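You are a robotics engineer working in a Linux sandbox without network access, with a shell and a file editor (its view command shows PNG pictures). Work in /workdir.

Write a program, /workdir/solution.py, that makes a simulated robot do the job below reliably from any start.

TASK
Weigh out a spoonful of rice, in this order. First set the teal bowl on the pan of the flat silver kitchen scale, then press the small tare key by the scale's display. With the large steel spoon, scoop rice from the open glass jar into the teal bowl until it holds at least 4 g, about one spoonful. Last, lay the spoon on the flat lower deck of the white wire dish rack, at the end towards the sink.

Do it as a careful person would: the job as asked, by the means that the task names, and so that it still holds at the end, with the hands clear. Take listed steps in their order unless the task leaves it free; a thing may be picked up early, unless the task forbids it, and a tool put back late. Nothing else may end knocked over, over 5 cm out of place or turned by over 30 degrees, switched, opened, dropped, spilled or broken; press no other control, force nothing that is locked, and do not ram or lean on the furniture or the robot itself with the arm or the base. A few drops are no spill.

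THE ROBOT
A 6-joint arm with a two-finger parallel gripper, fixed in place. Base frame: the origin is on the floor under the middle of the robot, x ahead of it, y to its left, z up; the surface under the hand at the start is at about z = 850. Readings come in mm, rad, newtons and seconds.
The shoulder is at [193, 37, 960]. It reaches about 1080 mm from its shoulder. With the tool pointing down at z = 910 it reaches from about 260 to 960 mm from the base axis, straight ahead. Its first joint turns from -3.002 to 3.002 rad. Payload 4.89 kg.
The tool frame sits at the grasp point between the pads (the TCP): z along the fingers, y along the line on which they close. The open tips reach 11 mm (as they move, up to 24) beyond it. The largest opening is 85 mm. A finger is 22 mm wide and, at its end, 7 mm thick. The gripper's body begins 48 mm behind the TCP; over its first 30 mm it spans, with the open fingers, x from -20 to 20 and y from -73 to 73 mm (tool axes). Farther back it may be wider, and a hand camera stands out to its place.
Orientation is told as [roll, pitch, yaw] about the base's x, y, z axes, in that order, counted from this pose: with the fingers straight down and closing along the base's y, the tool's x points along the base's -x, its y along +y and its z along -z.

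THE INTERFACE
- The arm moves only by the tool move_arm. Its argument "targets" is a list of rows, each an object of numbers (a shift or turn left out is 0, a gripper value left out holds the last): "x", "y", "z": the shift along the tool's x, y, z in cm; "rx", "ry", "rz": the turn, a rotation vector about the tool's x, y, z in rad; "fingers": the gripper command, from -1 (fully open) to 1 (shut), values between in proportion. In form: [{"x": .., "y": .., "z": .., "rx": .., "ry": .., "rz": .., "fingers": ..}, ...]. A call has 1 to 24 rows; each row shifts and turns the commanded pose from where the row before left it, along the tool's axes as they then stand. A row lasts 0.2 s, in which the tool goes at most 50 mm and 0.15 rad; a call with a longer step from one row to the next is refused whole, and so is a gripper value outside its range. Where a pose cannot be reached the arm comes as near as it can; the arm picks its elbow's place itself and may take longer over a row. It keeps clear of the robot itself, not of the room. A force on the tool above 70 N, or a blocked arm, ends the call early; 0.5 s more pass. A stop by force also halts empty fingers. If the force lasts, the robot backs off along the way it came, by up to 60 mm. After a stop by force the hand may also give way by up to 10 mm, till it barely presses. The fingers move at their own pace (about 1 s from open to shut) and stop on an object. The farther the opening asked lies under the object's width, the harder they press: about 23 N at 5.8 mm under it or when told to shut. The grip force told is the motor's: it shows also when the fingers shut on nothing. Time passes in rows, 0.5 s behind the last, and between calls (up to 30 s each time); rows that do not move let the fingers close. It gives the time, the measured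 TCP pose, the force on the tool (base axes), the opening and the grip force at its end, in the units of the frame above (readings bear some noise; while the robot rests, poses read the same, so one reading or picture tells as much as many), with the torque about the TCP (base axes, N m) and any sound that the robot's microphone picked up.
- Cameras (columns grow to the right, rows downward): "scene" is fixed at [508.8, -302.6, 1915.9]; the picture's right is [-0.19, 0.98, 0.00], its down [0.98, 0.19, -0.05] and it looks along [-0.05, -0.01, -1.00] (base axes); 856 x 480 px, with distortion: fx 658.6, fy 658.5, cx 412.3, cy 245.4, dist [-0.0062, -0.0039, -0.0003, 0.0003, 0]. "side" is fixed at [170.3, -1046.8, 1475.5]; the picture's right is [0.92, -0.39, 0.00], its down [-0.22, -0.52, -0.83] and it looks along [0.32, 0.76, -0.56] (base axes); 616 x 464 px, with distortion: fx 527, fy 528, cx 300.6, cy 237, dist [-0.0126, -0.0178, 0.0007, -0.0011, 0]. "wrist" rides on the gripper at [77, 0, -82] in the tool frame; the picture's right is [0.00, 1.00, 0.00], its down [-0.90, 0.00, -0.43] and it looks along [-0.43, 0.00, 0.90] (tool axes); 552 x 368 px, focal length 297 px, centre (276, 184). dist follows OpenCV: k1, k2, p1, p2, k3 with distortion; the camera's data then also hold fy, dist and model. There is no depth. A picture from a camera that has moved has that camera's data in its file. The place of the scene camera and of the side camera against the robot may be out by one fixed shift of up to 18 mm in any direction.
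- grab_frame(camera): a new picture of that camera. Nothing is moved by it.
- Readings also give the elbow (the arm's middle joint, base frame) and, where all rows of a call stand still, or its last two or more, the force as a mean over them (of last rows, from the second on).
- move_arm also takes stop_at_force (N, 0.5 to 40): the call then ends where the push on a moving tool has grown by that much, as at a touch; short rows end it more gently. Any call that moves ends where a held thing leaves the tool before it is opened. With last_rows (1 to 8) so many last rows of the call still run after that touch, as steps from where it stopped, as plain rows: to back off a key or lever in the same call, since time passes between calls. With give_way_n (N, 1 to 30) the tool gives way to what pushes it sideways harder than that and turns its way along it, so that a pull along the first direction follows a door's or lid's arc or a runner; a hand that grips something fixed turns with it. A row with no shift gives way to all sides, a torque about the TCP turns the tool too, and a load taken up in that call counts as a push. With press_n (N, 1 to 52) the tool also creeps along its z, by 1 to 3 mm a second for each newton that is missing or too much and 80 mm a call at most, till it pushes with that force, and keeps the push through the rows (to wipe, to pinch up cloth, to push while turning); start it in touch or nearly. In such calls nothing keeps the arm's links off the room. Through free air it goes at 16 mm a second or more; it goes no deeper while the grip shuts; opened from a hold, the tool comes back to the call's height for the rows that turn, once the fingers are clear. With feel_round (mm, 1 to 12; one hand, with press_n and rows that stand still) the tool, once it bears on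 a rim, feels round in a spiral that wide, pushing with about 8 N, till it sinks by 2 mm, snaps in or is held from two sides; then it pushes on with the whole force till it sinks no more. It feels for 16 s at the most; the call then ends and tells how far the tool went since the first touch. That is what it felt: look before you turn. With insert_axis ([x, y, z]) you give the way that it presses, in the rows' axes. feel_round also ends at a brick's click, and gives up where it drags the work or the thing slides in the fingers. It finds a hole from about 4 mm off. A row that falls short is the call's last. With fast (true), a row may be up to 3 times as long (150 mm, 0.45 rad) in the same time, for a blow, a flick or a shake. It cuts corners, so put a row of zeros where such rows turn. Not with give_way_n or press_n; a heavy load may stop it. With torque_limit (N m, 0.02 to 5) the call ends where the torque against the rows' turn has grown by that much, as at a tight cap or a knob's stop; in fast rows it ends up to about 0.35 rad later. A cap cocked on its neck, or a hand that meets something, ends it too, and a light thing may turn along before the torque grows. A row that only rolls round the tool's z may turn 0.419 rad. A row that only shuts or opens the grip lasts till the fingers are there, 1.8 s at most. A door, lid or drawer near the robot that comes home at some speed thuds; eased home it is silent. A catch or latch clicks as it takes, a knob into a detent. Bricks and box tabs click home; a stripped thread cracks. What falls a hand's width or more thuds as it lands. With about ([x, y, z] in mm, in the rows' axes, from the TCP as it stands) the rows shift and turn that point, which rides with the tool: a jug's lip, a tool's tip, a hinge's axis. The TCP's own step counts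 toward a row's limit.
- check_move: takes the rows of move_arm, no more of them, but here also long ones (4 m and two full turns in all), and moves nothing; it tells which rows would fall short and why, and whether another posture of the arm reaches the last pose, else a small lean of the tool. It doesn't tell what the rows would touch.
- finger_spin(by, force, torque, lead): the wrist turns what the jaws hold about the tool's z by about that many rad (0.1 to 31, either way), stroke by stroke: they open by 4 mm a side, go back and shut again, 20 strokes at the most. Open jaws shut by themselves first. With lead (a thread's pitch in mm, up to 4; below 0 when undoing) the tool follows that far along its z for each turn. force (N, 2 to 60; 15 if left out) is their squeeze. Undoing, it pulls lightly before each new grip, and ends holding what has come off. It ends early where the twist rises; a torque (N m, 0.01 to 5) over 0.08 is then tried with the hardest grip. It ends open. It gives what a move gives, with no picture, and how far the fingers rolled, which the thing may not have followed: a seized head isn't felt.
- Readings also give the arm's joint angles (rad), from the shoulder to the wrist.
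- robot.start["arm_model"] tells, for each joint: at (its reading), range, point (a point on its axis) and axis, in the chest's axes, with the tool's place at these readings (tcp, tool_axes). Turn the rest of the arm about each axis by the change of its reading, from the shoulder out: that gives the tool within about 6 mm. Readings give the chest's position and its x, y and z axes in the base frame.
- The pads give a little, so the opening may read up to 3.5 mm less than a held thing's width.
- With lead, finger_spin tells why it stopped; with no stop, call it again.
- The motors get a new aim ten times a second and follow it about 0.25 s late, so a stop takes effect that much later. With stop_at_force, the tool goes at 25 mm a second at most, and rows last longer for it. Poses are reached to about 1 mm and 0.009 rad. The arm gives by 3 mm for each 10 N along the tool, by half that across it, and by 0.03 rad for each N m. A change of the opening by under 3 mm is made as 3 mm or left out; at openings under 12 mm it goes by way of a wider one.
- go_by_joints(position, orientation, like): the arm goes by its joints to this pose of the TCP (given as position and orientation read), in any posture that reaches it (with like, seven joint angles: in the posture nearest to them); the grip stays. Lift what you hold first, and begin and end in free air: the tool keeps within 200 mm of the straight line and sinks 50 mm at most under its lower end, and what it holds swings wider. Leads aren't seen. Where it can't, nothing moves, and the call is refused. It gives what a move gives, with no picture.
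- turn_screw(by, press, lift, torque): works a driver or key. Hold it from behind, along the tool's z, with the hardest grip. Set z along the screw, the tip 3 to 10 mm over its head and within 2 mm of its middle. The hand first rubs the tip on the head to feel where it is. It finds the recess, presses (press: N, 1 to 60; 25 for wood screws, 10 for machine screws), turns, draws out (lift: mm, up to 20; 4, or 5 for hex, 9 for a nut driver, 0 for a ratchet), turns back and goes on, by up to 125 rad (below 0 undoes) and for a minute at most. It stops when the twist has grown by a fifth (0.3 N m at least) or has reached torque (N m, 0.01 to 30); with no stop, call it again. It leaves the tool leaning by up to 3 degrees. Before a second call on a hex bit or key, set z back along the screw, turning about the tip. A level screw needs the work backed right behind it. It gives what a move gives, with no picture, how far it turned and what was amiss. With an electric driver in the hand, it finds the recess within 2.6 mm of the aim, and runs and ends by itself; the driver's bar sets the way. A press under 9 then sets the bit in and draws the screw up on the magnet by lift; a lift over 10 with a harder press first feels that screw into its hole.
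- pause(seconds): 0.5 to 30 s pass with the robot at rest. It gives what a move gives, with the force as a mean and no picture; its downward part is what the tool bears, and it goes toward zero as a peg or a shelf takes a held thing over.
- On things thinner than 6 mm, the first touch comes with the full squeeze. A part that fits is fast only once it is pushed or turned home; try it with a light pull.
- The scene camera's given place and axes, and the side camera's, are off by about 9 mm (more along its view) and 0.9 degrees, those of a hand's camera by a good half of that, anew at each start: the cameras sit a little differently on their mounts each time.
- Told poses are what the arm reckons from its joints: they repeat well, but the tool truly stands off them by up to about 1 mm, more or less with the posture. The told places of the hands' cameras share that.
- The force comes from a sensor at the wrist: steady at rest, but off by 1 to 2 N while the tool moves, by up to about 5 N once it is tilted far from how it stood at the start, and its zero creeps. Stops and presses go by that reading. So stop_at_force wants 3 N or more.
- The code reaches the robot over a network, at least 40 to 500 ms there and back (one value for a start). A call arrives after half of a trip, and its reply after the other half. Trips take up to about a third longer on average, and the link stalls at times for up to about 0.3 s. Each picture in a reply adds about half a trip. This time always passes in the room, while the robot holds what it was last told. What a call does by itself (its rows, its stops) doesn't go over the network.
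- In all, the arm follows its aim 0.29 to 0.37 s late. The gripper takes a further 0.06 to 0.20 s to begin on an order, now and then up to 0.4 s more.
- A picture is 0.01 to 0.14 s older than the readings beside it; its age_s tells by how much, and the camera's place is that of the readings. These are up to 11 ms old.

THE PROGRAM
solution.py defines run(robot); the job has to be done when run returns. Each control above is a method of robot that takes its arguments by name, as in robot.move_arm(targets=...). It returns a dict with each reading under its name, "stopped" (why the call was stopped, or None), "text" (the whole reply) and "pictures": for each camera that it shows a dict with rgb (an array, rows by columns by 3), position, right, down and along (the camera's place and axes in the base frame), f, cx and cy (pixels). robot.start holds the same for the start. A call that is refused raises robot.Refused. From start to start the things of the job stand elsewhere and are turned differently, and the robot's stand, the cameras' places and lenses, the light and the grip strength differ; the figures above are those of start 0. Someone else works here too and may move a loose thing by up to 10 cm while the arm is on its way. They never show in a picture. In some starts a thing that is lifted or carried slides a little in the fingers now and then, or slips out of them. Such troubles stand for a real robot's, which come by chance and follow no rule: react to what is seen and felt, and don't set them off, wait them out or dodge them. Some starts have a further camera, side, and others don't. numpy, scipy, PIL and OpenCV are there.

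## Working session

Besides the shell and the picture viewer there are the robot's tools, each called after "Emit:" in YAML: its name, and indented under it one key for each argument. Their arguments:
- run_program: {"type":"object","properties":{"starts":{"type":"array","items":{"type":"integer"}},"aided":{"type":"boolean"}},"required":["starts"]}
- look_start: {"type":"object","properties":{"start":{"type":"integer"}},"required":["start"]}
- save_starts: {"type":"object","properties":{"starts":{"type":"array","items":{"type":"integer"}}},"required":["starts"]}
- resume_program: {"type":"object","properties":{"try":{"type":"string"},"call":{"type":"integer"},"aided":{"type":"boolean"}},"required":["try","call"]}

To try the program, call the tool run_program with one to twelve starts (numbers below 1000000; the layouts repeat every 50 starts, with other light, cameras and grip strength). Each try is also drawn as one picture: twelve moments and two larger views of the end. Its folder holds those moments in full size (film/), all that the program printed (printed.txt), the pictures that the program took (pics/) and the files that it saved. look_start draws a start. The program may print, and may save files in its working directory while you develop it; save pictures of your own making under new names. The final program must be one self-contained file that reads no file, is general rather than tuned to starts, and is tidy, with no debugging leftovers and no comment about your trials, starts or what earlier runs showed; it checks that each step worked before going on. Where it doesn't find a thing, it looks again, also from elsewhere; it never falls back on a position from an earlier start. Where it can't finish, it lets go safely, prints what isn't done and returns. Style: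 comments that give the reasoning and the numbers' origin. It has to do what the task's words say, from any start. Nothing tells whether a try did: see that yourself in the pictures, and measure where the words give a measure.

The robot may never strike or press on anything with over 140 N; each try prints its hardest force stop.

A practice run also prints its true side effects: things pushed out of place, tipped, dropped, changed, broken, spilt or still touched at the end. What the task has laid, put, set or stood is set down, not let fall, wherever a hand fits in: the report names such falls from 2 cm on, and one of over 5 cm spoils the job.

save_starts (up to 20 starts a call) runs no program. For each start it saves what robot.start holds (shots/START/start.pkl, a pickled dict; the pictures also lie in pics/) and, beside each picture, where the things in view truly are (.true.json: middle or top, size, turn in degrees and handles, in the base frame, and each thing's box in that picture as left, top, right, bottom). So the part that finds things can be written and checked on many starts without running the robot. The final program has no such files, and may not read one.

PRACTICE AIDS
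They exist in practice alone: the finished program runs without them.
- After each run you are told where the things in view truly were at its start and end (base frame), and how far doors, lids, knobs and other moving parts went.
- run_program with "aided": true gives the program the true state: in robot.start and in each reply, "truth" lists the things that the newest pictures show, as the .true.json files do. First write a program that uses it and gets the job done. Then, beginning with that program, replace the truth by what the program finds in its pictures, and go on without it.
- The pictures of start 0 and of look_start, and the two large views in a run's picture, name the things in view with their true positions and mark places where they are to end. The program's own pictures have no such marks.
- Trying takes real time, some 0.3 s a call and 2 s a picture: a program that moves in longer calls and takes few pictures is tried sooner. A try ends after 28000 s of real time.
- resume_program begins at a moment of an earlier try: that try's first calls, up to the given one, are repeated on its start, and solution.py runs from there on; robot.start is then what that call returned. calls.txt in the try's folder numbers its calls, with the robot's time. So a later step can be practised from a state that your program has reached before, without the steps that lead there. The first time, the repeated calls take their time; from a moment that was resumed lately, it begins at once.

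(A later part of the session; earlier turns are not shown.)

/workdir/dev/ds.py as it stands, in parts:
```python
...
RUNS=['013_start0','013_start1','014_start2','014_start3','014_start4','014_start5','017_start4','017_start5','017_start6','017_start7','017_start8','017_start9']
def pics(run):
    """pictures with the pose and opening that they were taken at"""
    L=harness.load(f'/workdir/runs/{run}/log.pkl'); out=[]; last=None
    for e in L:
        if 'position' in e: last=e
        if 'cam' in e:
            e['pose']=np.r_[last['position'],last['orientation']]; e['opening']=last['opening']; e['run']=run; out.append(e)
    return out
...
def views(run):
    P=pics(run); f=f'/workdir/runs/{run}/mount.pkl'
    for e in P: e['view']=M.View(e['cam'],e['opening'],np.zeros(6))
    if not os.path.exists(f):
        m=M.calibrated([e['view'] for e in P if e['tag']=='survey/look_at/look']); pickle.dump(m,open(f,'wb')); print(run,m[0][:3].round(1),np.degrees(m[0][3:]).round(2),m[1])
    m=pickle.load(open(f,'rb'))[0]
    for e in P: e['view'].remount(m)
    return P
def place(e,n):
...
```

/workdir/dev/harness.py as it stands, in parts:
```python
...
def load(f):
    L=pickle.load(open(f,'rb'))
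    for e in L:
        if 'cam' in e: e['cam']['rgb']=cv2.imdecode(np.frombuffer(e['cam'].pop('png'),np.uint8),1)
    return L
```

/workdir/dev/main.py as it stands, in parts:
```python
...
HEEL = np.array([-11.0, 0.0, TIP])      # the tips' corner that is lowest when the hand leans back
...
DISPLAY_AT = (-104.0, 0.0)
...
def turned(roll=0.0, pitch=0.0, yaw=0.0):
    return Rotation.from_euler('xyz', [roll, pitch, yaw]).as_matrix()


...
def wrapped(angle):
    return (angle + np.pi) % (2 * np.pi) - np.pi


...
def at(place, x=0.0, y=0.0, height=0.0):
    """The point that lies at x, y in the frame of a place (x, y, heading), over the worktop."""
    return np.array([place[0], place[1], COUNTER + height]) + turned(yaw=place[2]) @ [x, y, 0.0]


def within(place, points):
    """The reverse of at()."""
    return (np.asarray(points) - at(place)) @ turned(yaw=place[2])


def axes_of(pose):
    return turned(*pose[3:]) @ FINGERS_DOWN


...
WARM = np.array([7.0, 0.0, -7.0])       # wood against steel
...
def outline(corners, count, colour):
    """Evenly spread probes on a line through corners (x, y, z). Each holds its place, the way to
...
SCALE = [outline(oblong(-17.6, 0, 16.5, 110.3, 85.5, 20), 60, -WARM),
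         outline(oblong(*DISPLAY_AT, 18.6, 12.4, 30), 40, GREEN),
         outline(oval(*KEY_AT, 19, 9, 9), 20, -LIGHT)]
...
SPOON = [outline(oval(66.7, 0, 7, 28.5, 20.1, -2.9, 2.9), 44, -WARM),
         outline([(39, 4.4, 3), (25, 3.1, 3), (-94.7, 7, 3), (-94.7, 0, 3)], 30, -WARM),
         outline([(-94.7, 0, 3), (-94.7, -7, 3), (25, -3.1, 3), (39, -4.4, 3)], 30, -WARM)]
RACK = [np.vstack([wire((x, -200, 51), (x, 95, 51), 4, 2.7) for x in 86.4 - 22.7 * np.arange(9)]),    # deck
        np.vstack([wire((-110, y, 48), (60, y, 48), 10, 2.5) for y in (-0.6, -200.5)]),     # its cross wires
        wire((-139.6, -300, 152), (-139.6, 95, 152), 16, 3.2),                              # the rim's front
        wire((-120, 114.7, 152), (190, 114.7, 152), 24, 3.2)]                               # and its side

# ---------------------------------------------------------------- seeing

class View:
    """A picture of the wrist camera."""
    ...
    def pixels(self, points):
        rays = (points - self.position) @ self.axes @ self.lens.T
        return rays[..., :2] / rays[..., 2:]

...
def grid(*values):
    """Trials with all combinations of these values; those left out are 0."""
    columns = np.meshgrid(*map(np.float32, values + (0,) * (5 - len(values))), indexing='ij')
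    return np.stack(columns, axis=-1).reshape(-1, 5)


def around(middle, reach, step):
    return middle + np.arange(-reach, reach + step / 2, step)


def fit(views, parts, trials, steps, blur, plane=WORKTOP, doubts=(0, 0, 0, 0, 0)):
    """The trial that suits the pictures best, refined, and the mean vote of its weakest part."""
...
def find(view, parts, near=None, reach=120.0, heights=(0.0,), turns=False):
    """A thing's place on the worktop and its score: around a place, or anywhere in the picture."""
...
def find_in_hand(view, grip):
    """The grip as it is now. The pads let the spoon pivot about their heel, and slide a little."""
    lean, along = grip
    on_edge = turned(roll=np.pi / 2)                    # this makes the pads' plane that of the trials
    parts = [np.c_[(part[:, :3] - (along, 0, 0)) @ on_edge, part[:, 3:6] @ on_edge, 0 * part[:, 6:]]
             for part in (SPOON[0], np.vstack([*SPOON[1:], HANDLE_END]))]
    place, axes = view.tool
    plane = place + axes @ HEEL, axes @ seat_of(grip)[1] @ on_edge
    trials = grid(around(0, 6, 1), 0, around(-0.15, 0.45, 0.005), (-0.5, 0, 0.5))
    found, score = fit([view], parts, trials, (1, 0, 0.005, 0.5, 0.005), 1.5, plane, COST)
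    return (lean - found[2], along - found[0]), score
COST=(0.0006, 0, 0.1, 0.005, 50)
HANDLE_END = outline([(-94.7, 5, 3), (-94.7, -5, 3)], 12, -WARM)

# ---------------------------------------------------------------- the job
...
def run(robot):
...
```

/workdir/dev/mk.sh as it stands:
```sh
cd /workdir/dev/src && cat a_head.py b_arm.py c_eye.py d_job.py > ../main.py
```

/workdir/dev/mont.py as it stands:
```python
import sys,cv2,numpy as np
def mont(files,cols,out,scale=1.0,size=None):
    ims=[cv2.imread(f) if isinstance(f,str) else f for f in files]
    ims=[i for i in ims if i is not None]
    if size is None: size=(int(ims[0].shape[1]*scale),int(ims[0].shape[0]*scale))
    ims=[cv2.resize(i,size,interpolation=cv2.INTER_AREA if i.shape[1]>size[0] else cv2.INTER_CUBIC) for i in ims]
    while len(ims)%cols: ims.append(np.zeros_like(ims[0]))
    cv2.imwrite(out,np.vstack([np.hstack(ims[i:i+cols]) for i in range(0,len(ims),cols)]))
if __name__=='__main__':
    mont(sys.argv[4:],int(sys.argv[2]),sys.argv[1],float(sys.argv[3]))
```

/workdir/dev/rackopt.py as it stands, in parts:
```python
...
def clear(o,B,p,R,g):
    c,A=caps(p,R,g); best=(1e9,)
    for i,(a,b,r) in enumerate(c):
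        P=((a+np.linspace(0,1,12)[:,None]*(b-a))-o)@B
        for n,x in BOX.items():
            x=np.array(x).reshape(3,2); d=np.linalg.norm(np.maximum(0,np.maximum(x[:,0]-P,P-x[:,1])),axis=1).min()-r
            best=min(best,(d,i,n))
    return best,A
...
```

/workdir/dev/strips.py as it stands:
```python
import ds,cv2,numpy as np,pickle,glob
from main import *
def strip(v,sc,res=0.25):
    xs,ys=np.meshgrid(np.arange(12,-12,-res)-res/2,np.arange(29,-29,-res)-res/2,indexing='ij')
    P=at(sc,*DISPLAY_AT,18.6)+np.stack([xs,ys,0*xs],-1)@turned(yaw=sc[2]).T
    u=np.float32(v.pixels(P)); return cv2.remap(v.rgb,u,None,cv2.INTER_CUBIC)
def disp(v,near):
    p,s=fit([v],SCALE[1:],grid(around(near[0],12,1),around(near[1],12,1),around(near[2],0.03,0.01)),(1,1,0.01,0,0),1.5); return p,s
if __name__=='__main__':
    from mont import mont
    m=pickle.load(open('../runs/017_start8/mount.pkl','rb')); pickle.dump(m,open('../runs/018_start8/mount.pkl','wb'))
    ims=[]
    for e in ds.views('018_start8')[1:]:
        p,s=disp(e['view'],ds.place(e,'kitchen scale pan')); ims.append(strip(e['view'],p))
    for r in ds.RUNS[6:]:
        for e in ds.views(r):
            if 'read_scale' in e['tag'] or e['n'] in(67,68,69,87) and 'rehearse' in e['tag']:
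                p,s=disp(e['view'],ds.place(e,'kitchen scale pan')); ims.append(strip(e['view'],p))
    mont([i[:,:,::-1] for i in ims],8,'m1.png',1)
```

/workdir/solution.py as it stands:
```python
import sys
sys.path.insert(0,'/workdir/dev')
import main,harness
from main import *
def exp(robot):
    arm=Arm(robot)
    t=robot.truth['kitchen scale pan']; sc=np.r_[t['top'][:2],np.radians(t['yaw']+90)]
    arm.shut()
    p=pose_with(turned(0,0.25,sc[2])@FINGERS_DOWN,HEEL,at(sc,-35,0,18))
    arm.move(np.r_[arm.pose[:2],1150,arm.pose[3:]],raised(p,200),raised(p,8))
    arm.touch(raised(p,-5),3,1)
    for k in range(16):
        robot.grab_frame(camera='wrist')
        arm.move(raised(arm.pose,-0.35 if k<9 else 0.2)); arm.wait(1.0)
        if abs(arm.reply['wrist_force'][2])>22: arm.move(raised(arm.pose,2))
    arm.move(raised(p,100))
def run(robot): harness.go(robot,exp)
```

View /workdir/dev/m1.png

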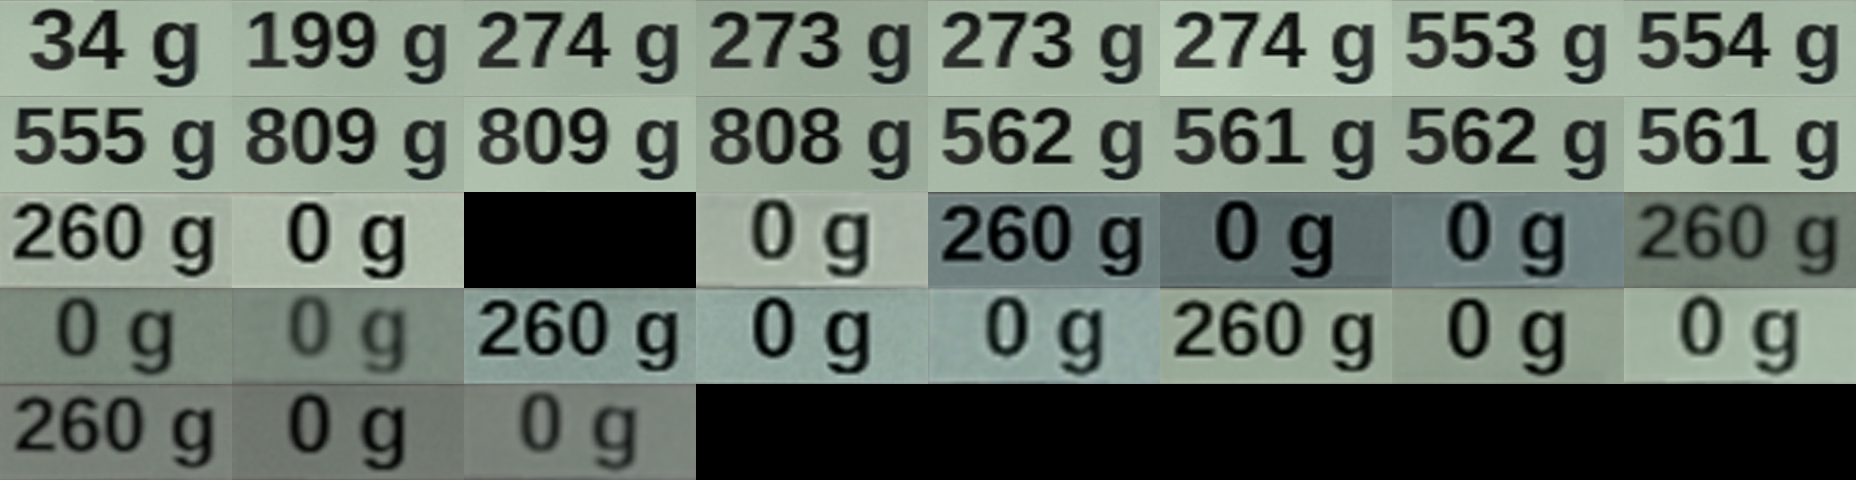

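```bash
cd /workdir/dev; cat > mkdig.py <<'EOF'
from strips import *
lab='34 199 274 273 273 274 553 554 555 809 809 808 562 561 562 561'.split()
T={d:[] for d in '0123456789'}
for e,l in zip(ds.views('018_start8')[1:],lab):
    v=e['view']; p,s=disp(v,ds.place(e,'kitchen scale pan')); n=len(l); size=1.0 if n<3 else 0.95
    for k,d in enumerate(l):
        K=6; rows,cols=np.meshgrid((np.arange(12*K)+.5)/K-6,(np.arange(8*K)+.5)/K-4,indexing='ij')
        up=size*(2-1.45*rows); right=size*(1.45*cols+11.6*(k+0.5-(n+1.62)/2))
        P=at(p,*DISPLAY_AT,18.6)+np.stack([up,-right,0*up],-1)@turned(yaw=p[2]).T
        g=cv2.remap(v.rgb[...,1],np.float32(v.pixels(P)),None,cv2.INTER_CUBIC).astype(np.float32); g=(np.percentile(g,90)-g)/(np.percentile(g,90)-np.percentile(g,10))
        T[d].append(cv2.resize(g,(8,12),interpolation=cv2.INTER_AREA))
A=[np.clip(np.mean(T[d],0),0,1) for d in '0123456789']
for r in range(12): print('|'.join(''.join(' .+#'[int(round(x*3))] for x in a[r]) for a in A))
EOF
python3 mkdig.py
```

```text
   .    |        |   ..   |   ..   |        |        |    .   |        |   ..   |   ..   
 .###+. |  +##.  | +####. | +####. |   .##+ |.###### | .+###. |+######.| +####. | .###+. 
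 ##..#+ | +###.  |.##.+## |.#+.+## |   +##+ |.#+.... | +#+.## |.....##.|.#+..## |.##..#+ 
.#+  +#.|.+ +#.  |.+.  ##.|.+.  +#.|  .#+#+ |.#+     |.#+  .  |    .#+ |+#+  ##.|.#.  +#.
.#.  +#.|   +#.  |    .## |    .#+ |  ++.#+ |.#++++  |+#....  |    +#. |.#+ .#+ |.#.  +#.
+#.  +#.|   +#.  |   .+#. |  .##+  | ++ .#+ |.#####+ |+#####+ |   .#+  | .###+. |.#+ .+#.
+#.  +#.|   +#.  |  .##+  |  .++#+ |.#. .#+ |...  +#.|+#+  +#.|   ##   |.#+..#+ | +#####.
.#.  +#.|   +#.  | .##.   |     +#.|+#+++#+.|     +#+|.#.  +#.|  .#+   |+#.  +#.|  .. +#.
.#+  +# |   +#.  |.##.    |++.  +#.|++++###+|.+.  +#.|.#+  +#.|  +#.   |+#.  +#.| ..  +#.
 +#++#+ | ..##+..|+##++++.|.##++##.|    .#+ |.#+++#+ | +#++## |  +#.   |.#+..##.|.##++#+ 
  +##+  |.+#####+|+######.| .+##+. |    .#+ | .+##+. |  +##+. |  ++.   | .+##+. | .+##+  
        |        |        |        |        |        |        |        |        |        
```

```bash
cd /workdir/dev; python3 - <<'EOF'
import subprocess
rows=subprocess.run(['python3','mkdig.py'],capture_output=True,text=True).stdout.split('\n')[:12]
s=open('src/c_eye.py').read()
s=s.replace('''COST=(0.0006, 0, 0.1, 0.005, 50)
HANDLE_END = outline([(-94.7, 5, 3), (-94.7, -5, 3)], 12, -WARM)
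''','').replace("plane, COST)","plane,\n                       doubts=(0.0006, 0, 0.1, 0.005, 50))")
s=s.replace("RACK = [np","HANDLE_END = outline([(-94.7, 5, 3), (-94.7, -5, 3)], 12, -WARM)\nRACK = [np")
s=s.replace("\n\n# ---------------------------------------------------------------- seeing","\n# The display's digits, from close-up pictures; a character is 1.45 mm square.\nDIGITS = np.float32([[' .+#'.find(ink) for ink in row[1:]] for row in '''\\\n"+'\n'.join('|'+r+'|' for r in rows)+"'''.split('\\n')\n]).reshape(12, 10, 9)[..., :8].swapaxes(0, 1)\n\n\n# ---------------------------------------------------------------- seeing")
s+='''

def read_display(view, scale):
    """The grams shown, or None. The text is centred: digits 11.6 mm apart, then ' g', as wide as
    1.6 digits. Three digits are set 5 % smaller."""
    trials = grid(around(scale[0], 8, 1), around(scale[1], 8, 1), scale[2])
    scale = fit([view], SCALE[1:], trials, (1, 1, 0.005, 0, 0), 1.5)[0]
    patterns = [cv2.resize(digit, None, fx=3, fy=3, interpolation=cv2.INTER_CUBIC) for digit in DIGITS]
    rows, columns = np.mgrid[-20:20, -15:15] * 1.45 / 3 + 0.24          # with some play all round
    for count, size in ((3, 0.95), (2, 1.0), (1, 1.0)):
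        likeness = []
        for k in range(count):
            up, right = 2 - rows, columns + 11.6 * (k + 0.5 - (count + 1.6) / 2)
            cell = at(scale, *DISPLAY_AT, 18.6) + size * np.dstack([up, -right, 0 * up]) @ turned(yaw=scale[2]).T
            ink = -np.float32(cv2.remap(view.rgb[..., 1], np.float32(view.pixels(cell)), None, cv2.INTER_CUBIC))
            likeness.append([cv2.matchTemplate(ink, pattern, cv2.TM_CCOEFF_NORMED).max() for pattern in patterns])
        DBG.append(np.sort(likeness,axis=1)[:,-2:].round(2).tolist())
        if np.max(likeness, axis=1).min() > 0.8:
            return int(''.join(map(str, np.argmax(likeness, axis=1))))
    return None
DBG=[]
'''
open('src/c_eye.py','w').write(s)
EOF
sh mk.sh; python3 - <<'EOF'
import ds,main,numpy as np,cv2,json
from main import *
for r in ['018_start8']+ds.RUNS[6:]:
    for e in ds.views(r)[1:]:
        if r[:3]=='018' and e['n']%2 or 'read_scale' in e['tag'] or e['n'] in(6,34,67,68,69,87) and 'still' not in e['tag'] and r[:3]!='018':
            main.DBG.clear(); v=e['view']
            if r[:3]=='018': v.rgb=cv2.GaussianBlur(v.rgb,(0,0),3.2)
            g=read_display(v,ds.place(e,'kitchen scale pan')); print(r[-1],e['n'],g,main.DBG[-1],[min(x[1] for x in d) for d in main.DBG[:-1]])
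EOF
```

```text
8 7 199 [[0.5799999833106995, 0.9200000166893005], [0.7099999785423279, 0.8700000047683716], [0.75, 0.8799999952316284]] []
8 13 273 [[0.7400000095367432, 0.9100000262260437], [0.6100000143051147, 0.8999999761581421], [0.7200000286102295, 0.8999999761581421]] []
8 19 274 [[0.7400000095367432, 0.9100000262260437], [0.6100000143051147, 0.9100000262260437], [0.550000011920929, 0.9200000166893005]] []
8 25 554 [[0.75, 0.8899999856948853], [0.7400000095367432, 0.8899999856948853], [0.5400000214576721, 0.9200000166893005]] []
8 31 809 [[0.75, 0.8799999952316284], [0.7400000095367432, 0.9100000262260437], [0.7599999904632568, 0.8899999856948853]] []
8 37 808 [[0.75, 0.8700000047683716], [0.7400000095367432, 0.9100000262260437], [0.8100000023841858, 0.8999999761581421]] []
8 43 561 [[0.7400000095367432, 0.8899999856948853], [0.7599999904632568, 0.8999999761581421], [0.6100000143051147, 0.9300000071525574]] []
8 49 561 [[0.7400000095367432, 0.8899999856948853], [0.7599999904632568, 0.8999999761581421], [0.6000000238418579, 0.9300000071525574]] []
4 6 0 [[0.7799999713897705, 0.9599999785423279]] [0.3799999952316284, 0.28999999165534973]
4 39 260 [[0.6700000166893005, 0.949999988079071], [0.7900000214576721, 0.949999988079071], [0.7699999809265137, 0.9599999785423279]] []
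4 46 0 [[0.7699999809265137, 0.9399999976158142]] [0.3100000023841858, 0.2800000011920929]
4 67 None [[0.0, 0.0]] [0.0, 0.0]
4 69 0 [[0.7699999809265137, 0.949999988079071]] [0.3400000035762787, 0.28999999165534973]
5 6 0 [[0.7699999809265137, 0.949999988079071]] [0.27000001072883606, 0.3199999928474426]
5 34 260 [[0.6899999976158142, 0.9399999976158142], [0.7900000214576721, 0.949999988079071], [0.7799999713897705, 0.9599999785423279]] []
5 37 260 [[0.6800000071525574, 0.9599999785423279], [0.800000011920929, 0.9399999976158142], [0.7699999809265137, 0.949999988079071]] []
5 44 0 [[0.7699999809265137, 0.9399999976158142]] [0.25999999046325684, 0.2800000011920929]
5 67 0 [[0.7599999904632568, 0.9300000071525574]] [0.30000001192092896, 0.28999999165534973]
6 6 0 [[0.7799999713897705, 0.9399999976158142]] [0.009999999776482582, 0.25]
6 34 260 [[0.699999988079071, 0.949999988079071], [0.7699999809265137, 0.9300000071525574], [0.7900000214576721, 0.9599999785423279]] []
6 37 260 [[0.6899999976158142, 0.9599999785423279], [0.7900000214576721, 0.9599999785423279], [0.7799999713897705, 0.9700000286102295]] []
6 44 0 [[0.7699999809265137, 0.949999988079071]] [0.25, 0.2800000011920929]
6 68 0 [[0.7699999809265137, 0.9599999785423279]] [0.46000000834465027, 0.28999999165534973]
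7 6 0 [[0.7799999713897705, 0.949999988079071]] [0.36000001430511475, 0.3400000035762787]
7 34 260 [[0.6800000071525574, 0.949999988079071], [0.800000011920929, 0.949999988079071], [0.7699999809265137, 0.9599999785423279]] []
7 37 260 [[0.6800000071525574, 0.9599999785423279], [0.800000011920929, 0.949999988079071], [0.7799999713897705, 0.9599999785423279]] []
7 44 0 [[0.7699999809265137, 0.949999988079071]] [0.23999999463558197, 0.30000001192092896]
7 69 None [[0.0, 0.0]] [0.0, 0.0]
7 87 0 [[0.7799999713897705, 0.949999988079071]] [0.3700000047683716, 0.3700000047683716]
8 6 0 [[0.7699999809265137, 0.949999988079071]] [0.36000001430511475, 0.28999999165534973]
8 34 260 [[0.699999988079071, 0.9599999785423279], [0.800000011920929, 0.9599999785423279], [0.7900000214576721, 0.9599999785423279]] []
8 37 260 [[0.6800000071525574, 0.949999988079071], [0.800000011920929, 0.9399999976158142], [0.7799999713897705, 0.9599999785423279]] []
8 44 0 [[0.7699999809265137, 0.9399999976158142]] [0.14000000059604645, 0.27000001072883606]
8 67 0 [[0.75, 0.9399999976158142]] [0.36000001430511475, 0.30000001192092896]
9 6 0 [[0.7900000214576721, 0.9599999785423279]] [0.1599999964237213, 0.27000001072883606]
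9 34 260 [[0.6800000071525574, 0.9800000190734863], [0.7699999809265137, 0.9399999976158142], [0.8100000023841858, 0.949999988079071]] []
9 37 260 [[0.6899999976158142, 0.949999988079071], [0.800000011920929, 0.949999988079071], [0.7799999713897705, 0.9700000286102295]] []
9 44 0 [[0.7699999809265137, 0.9599999785423279]] [0.1599999964237213, 0.28999999165534973]
9 67 0 [[0.7699999809265137, 0.949999988079071]] [0.1599999964237213, 0.27000001072883606]
```

```bash
cd /workdir/dev; sed -i '/DBG/d; s/axis=1).min() > 0.8:/axis=1).min() > 0.84:/' src/c_eye.py; sh mk.sh; python3 - <<'EOF'
import ds,main,numpy as np,cv2,time
from main import *
for r in ds.RUNS[:4]+ds.RUNS[6:]:
    P=ds.views(r); e=P[1]; v=View(e['cam'],85,np.zeros(6)); t=ds.place(e,'kitchen scale pan')
    p,s=find(v,SCALE,turns=True); p2,s2=fit([v],SCALE,p[None]+grid(0,0,0,around(0,16,4)),(3,3,0.01,4,0),1.5)
    rk=ds.place(P[7],'dish rack'); t0=time.time(); g=rk+[30,-20,0.02,0,0]
    q,sq=fit([P[6]['view'],P[7]['view']],RACK,grid(around(g[0],100,3),around(g[1],100,3),around(g[2],0.1,0.02)),(3,3,0.02,0,0),1.5)
    o=f"{r} scale {np.hypot(*(p-t)[:2]):.0f} s{s:.2f} {s2:.2f} | rack {(q-rk)[:2].round(1)} {np.degrees(wrapped(q[2]-rk[2])):.2f} s{sq:.2f} t{time.time()-t0:.1f}"
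    e=P[-1]
    if e['tag']=='rack_spoon/look_at/look':
        t=ds.place(e,'spoon'); p,s=find(e['view'],[np.c_[x[:,:6],0*x[:,6:]] for x in SPOON],t,80,(51,),True); o+=f" | deck {t[3]} {np.hypot(*(p-t)[:2]):.0f} s{s:.2f}"
    print(o)
EOF
python3 - <<'EOF'
import harness,numpy as np
L=harness.load('../runs/017_start7/log.pkl')
for e in L:
    if e.get('stopped') : print(e['n'],e['tag'],e['opt'],e['stopped'][:140],e['wrist_force'])
EOF
grep -n -i "70\b.* N\|force" ../runs/017_start7/calls.txt | head
```

```text
013_start0 scale 15 s0.36 0.51 | rack [-1.3 -0. ] 0.21 s0.41 t1.3
013_start1 scale 4 s0.49 0.49 | rack [-2.4 -0. ] -0.11 s0.41 t1.0
014_start2 scale 3 s0.00 0.00 | rack [-0.5  1.3] 0.16 s0.39 t0.8
014_start3 scale 7 s0.51 0.52 | rack [-0.8 -0.9] 0.05 s0.41 t0.9 | deck 52.0 55 s0.15
017_start4 scale 6 s0.46 0.46 | rack [-0.8  0.5] 0.11 s0.40 t0.8 | deck 52.0 78 s0.13
017_start5 scale 12 s0.00 0.00 | rack [-0. -0.] -0.01 s0.40 t0.7
017_start6 scale 576 s0.12 0.13 | rack [-1.3  0.4] -0.01 s0.35 t0.7
017_start7 scale 7 s0.49 0.50 | rack [0.8 1.5] 0.15 s0.39 t0.7 | deck 52.0 71 s0.08
017_start8 scale 4 s0.50 0.50 | rack [0.4 0.6] 0.03 s0.39 t0.7 | deck 52.0 69 s0.14
017_start9 scale 577 s0.15 0.15 | rack [-1.5  0.3] -0.05 s0.41 t0.8 | deck 52.0 71 s0.17
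30 set_bowl/carry_bowl/touch/move {'stop_at_force': 4.0} stopped in row 8: the force on the tool changed by as much as was asked; the commanded pose now lies on the row's line, as far along as the  [0.4, -0.1, -1.8]
41 tare/touch/move {'stop_at_force': 8} stopped in row 15: the force on the tool changed by as much as was asked; the commanded pose now lies on the row's line, as far along as the [0.6, -0.7, 2.3]
51 fill_bowl/hold_spoon/take_spoon/touch/move {'stop_at_force': 4} stopped in row 9: the force on the tool changed by as much as was asked; the commanded pose now lies on the row's line, as far along as the  [0.8, -0.1, 0.2]
61 fill_bowl/hold_spoon/lay_spoon/touch/move {'stop_at_force': 3.5} stopped in row 9: the force on the tool changed by as much as was asked; the commanded pose now lies on the row's line, as far along as the  [0.3, -0.5, 0.8]
71 fill_bowl/hold_spoon/take_spoon/touch/move {'stop_at_force': 4} stopped in row 10: the force on the tool changed by as much as was asked; the commanded pose now lies on the row's line, as far along as the [-2.4, 1.5, -0.4]
107 rack_spoon/hold_spoon/lay_spoon/touch/move {'stop_at_force': 3.5} stopped in row 9: the force on the tool changed by as much as was asked; the commanded pose now lies on the row's line, as far along as the  [-2.3, 0.6, 0.2]
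117 rack_spoon/hold_spoon/take_spoon/touch/move {'stop_at_force': 4} stopped in row 10: the force on the tool changed by as much as was asked; the commanded pose now lies on the row's line, as far along as the [-0.5, -0.6, 1.2]
126 rack_spoon/lay_spoon/touch/move {'stop_at_force': 3.5} stopped in row 14: the force on the tool passed its limit at 70 N (the readings are from after the stop); the commanded pose is now the meas [-1.2, 0.3, 2.5]
```

```bash
cd /workdir/dev; python3 - <<'EOF'
import harness,numpy as np,ds,cv2
from main import *
from mont import mont
for r in ('017_start7','017_start4','017_start8','017_start9'):
    L=harness.load(f'../runs/{r}/log.pkl'); rk=ds.place(L[-1],'dish rack')
    for e in L[-10:-3]:
        if 'position' in e:
            pose=np.r_[e['position'],e['orientation']]; s=e['truth']['spoon']
            print(r[-1],e['n'],e['tag'][11:],'heel',within(rk,pose[:3]+axes_of(pose)@HEEL).round(1),'spoon',within(rk,s['centre']).round(),s['tilt'],s['foot_top_z'],e['opening'],e['wrist_force'],(e['stopped'] or '')[:18])
ims=[]
for r in ('014_start2','017_start5','017_start6','017_start9'):
    P=ds.pics(r); ims+=[P[1]['cam']['rgb'][:,:,::-1]]
mont(ims,4,'m1.png',0.85)
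EOF
```

```text
7 123 lay_spoon/travel/move heel [-42.1  42.3 204.5] spoon [-17.   6. 207.] 11 [1051.0, 1064.0] 12.1 [-0.5, 0.0, 0.5] 
7 125 lay_spoon/move heel [-43.   41.9  64.5] spoon [-18.   6.  64.] 12 [901.0, 928.0] 12.1 [-0.8, -0.3, 0.3] 
7 126 lay_spoon/touch/move heel [-41.9  41.4  53.6] spoon [-18.   5.  57.] 10 [899.0, 914.0] 12.1 [-1.2, 0.3, 2.5] stopped in row 14:
7 127 lay_spoon/move heel [-41.6  41.5  53.6] spoon [-16.   5.  57.] 10 [899.0, 914.0] 12.1 [-0.4, -0.2, 3.3] 
7 128 lay_spoon/open_to heel [-41.6  41.5  53.9] spoon [-17.   6.  55.] 0 [902.0, 908.0] 24.2 [-0.7, -0.5, 4.8] 
4 105 lay_spoon/travel/move heel [-41.9  39.1 204.4] spoon [-17.   2. 205.] 11 [1045.0, 1066.0] 12.2 [0.5, 0.8, -0.6] 
4 107 lay_spoon/move heel [-42.   41.2  64.2] spoon [-16.   4.  65.] 12 [904.0, 926.0] 12.2 [0.6, 0.4, 0.1] 
4 108 lay_spoon/touch/move heel [-42.3  40.5  53.9] spoon [-17.   3.  57.] 11 [900.0, 913.0] 12.2 [0.4, 0.1, 1.1] stopped in row 10:
4 109 lay_spoon/move heel [-42.4  40.3  54.1] spoon [-17.   3.  57.] 11 [900.0, 913.0] 12.2 [0.5, -0.4, 1.0] 
4 110 lay_spoon/open_to heel [-42.4  41.   54.9] spoon [-16.   4.  55.] 0 [902.0, 908.0] 23.7 [0.6, -0.1, 1.6] 
8 103 lay_spoon/travel/move heel [-41.3  42.2 203. ] spoon [-15.   4. 206.] 11 [1048.0, 1063.0] 12.0 [0.0, 0.0, -0.8] 
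8 105 lay_spoon/move heel [-41.5  40.5  64.8] spoon [-15.   3.  68.] 12 [911.0, 924.0] 12.0 [0.0, -0.2, -0.4] 
8 106 lay_spoon/touch/move heel [-41.5  41.1  53.7] spoon [-16.   3.  57.] 11 [900.0, 914.0] 12.0 [0.3, -0.6, 1.4] stopped in row 11:
8 107 lay_spoon/move heel [-41.6  41.2  53.7] spoon [-16.   3.  57.] 11 [900.0, 914.0] 12.0 [0.2, -0.3, 0.6] 
8 108 lay_spoon/open_to heel [-41.5  41.2  54.9] spoon [-15.   4.  55.] 0 [902.0, 908.0] 23.6 [1.1, -0.3, 2.4] 
9 103 lay_spoon/travel/move heel [-42.8  40.2 204. ] spoon [-17.   3. 207.] 11 [1050.0, 1064.0] 11.9 [-0.6, 0.0, 0.1] 
9 105 lay_spoon/move heel [-42.3  40.2  65.1] spoon [-16.   3.  68.] 11 [912.0, 925.0] 11.9 [0.1, -0.5, 0.2] 
9 106 lay_spoon/touch/move heel [-42.6  40.5  53.3] spoon [-16.   3.  57.] 11 [900.0, 914.0] 11.9 [-0.2, -0.2, 1.5] stopped in row 11:
9 107 lay_spoon/move heel [-42.7  40.4  53.4] spoon [-16.   3.  57.] 11 [900.0, 913.0] 11.9 [-0.2, -0.6, 0.7] 
9 108 lay_spoon/open_to heel [-42.4  40.4  54.2] spoon [-16.   3.  55.] 0 [902.0, 908.0] 24.1 [0.5, -0.6, 3.5] 
```

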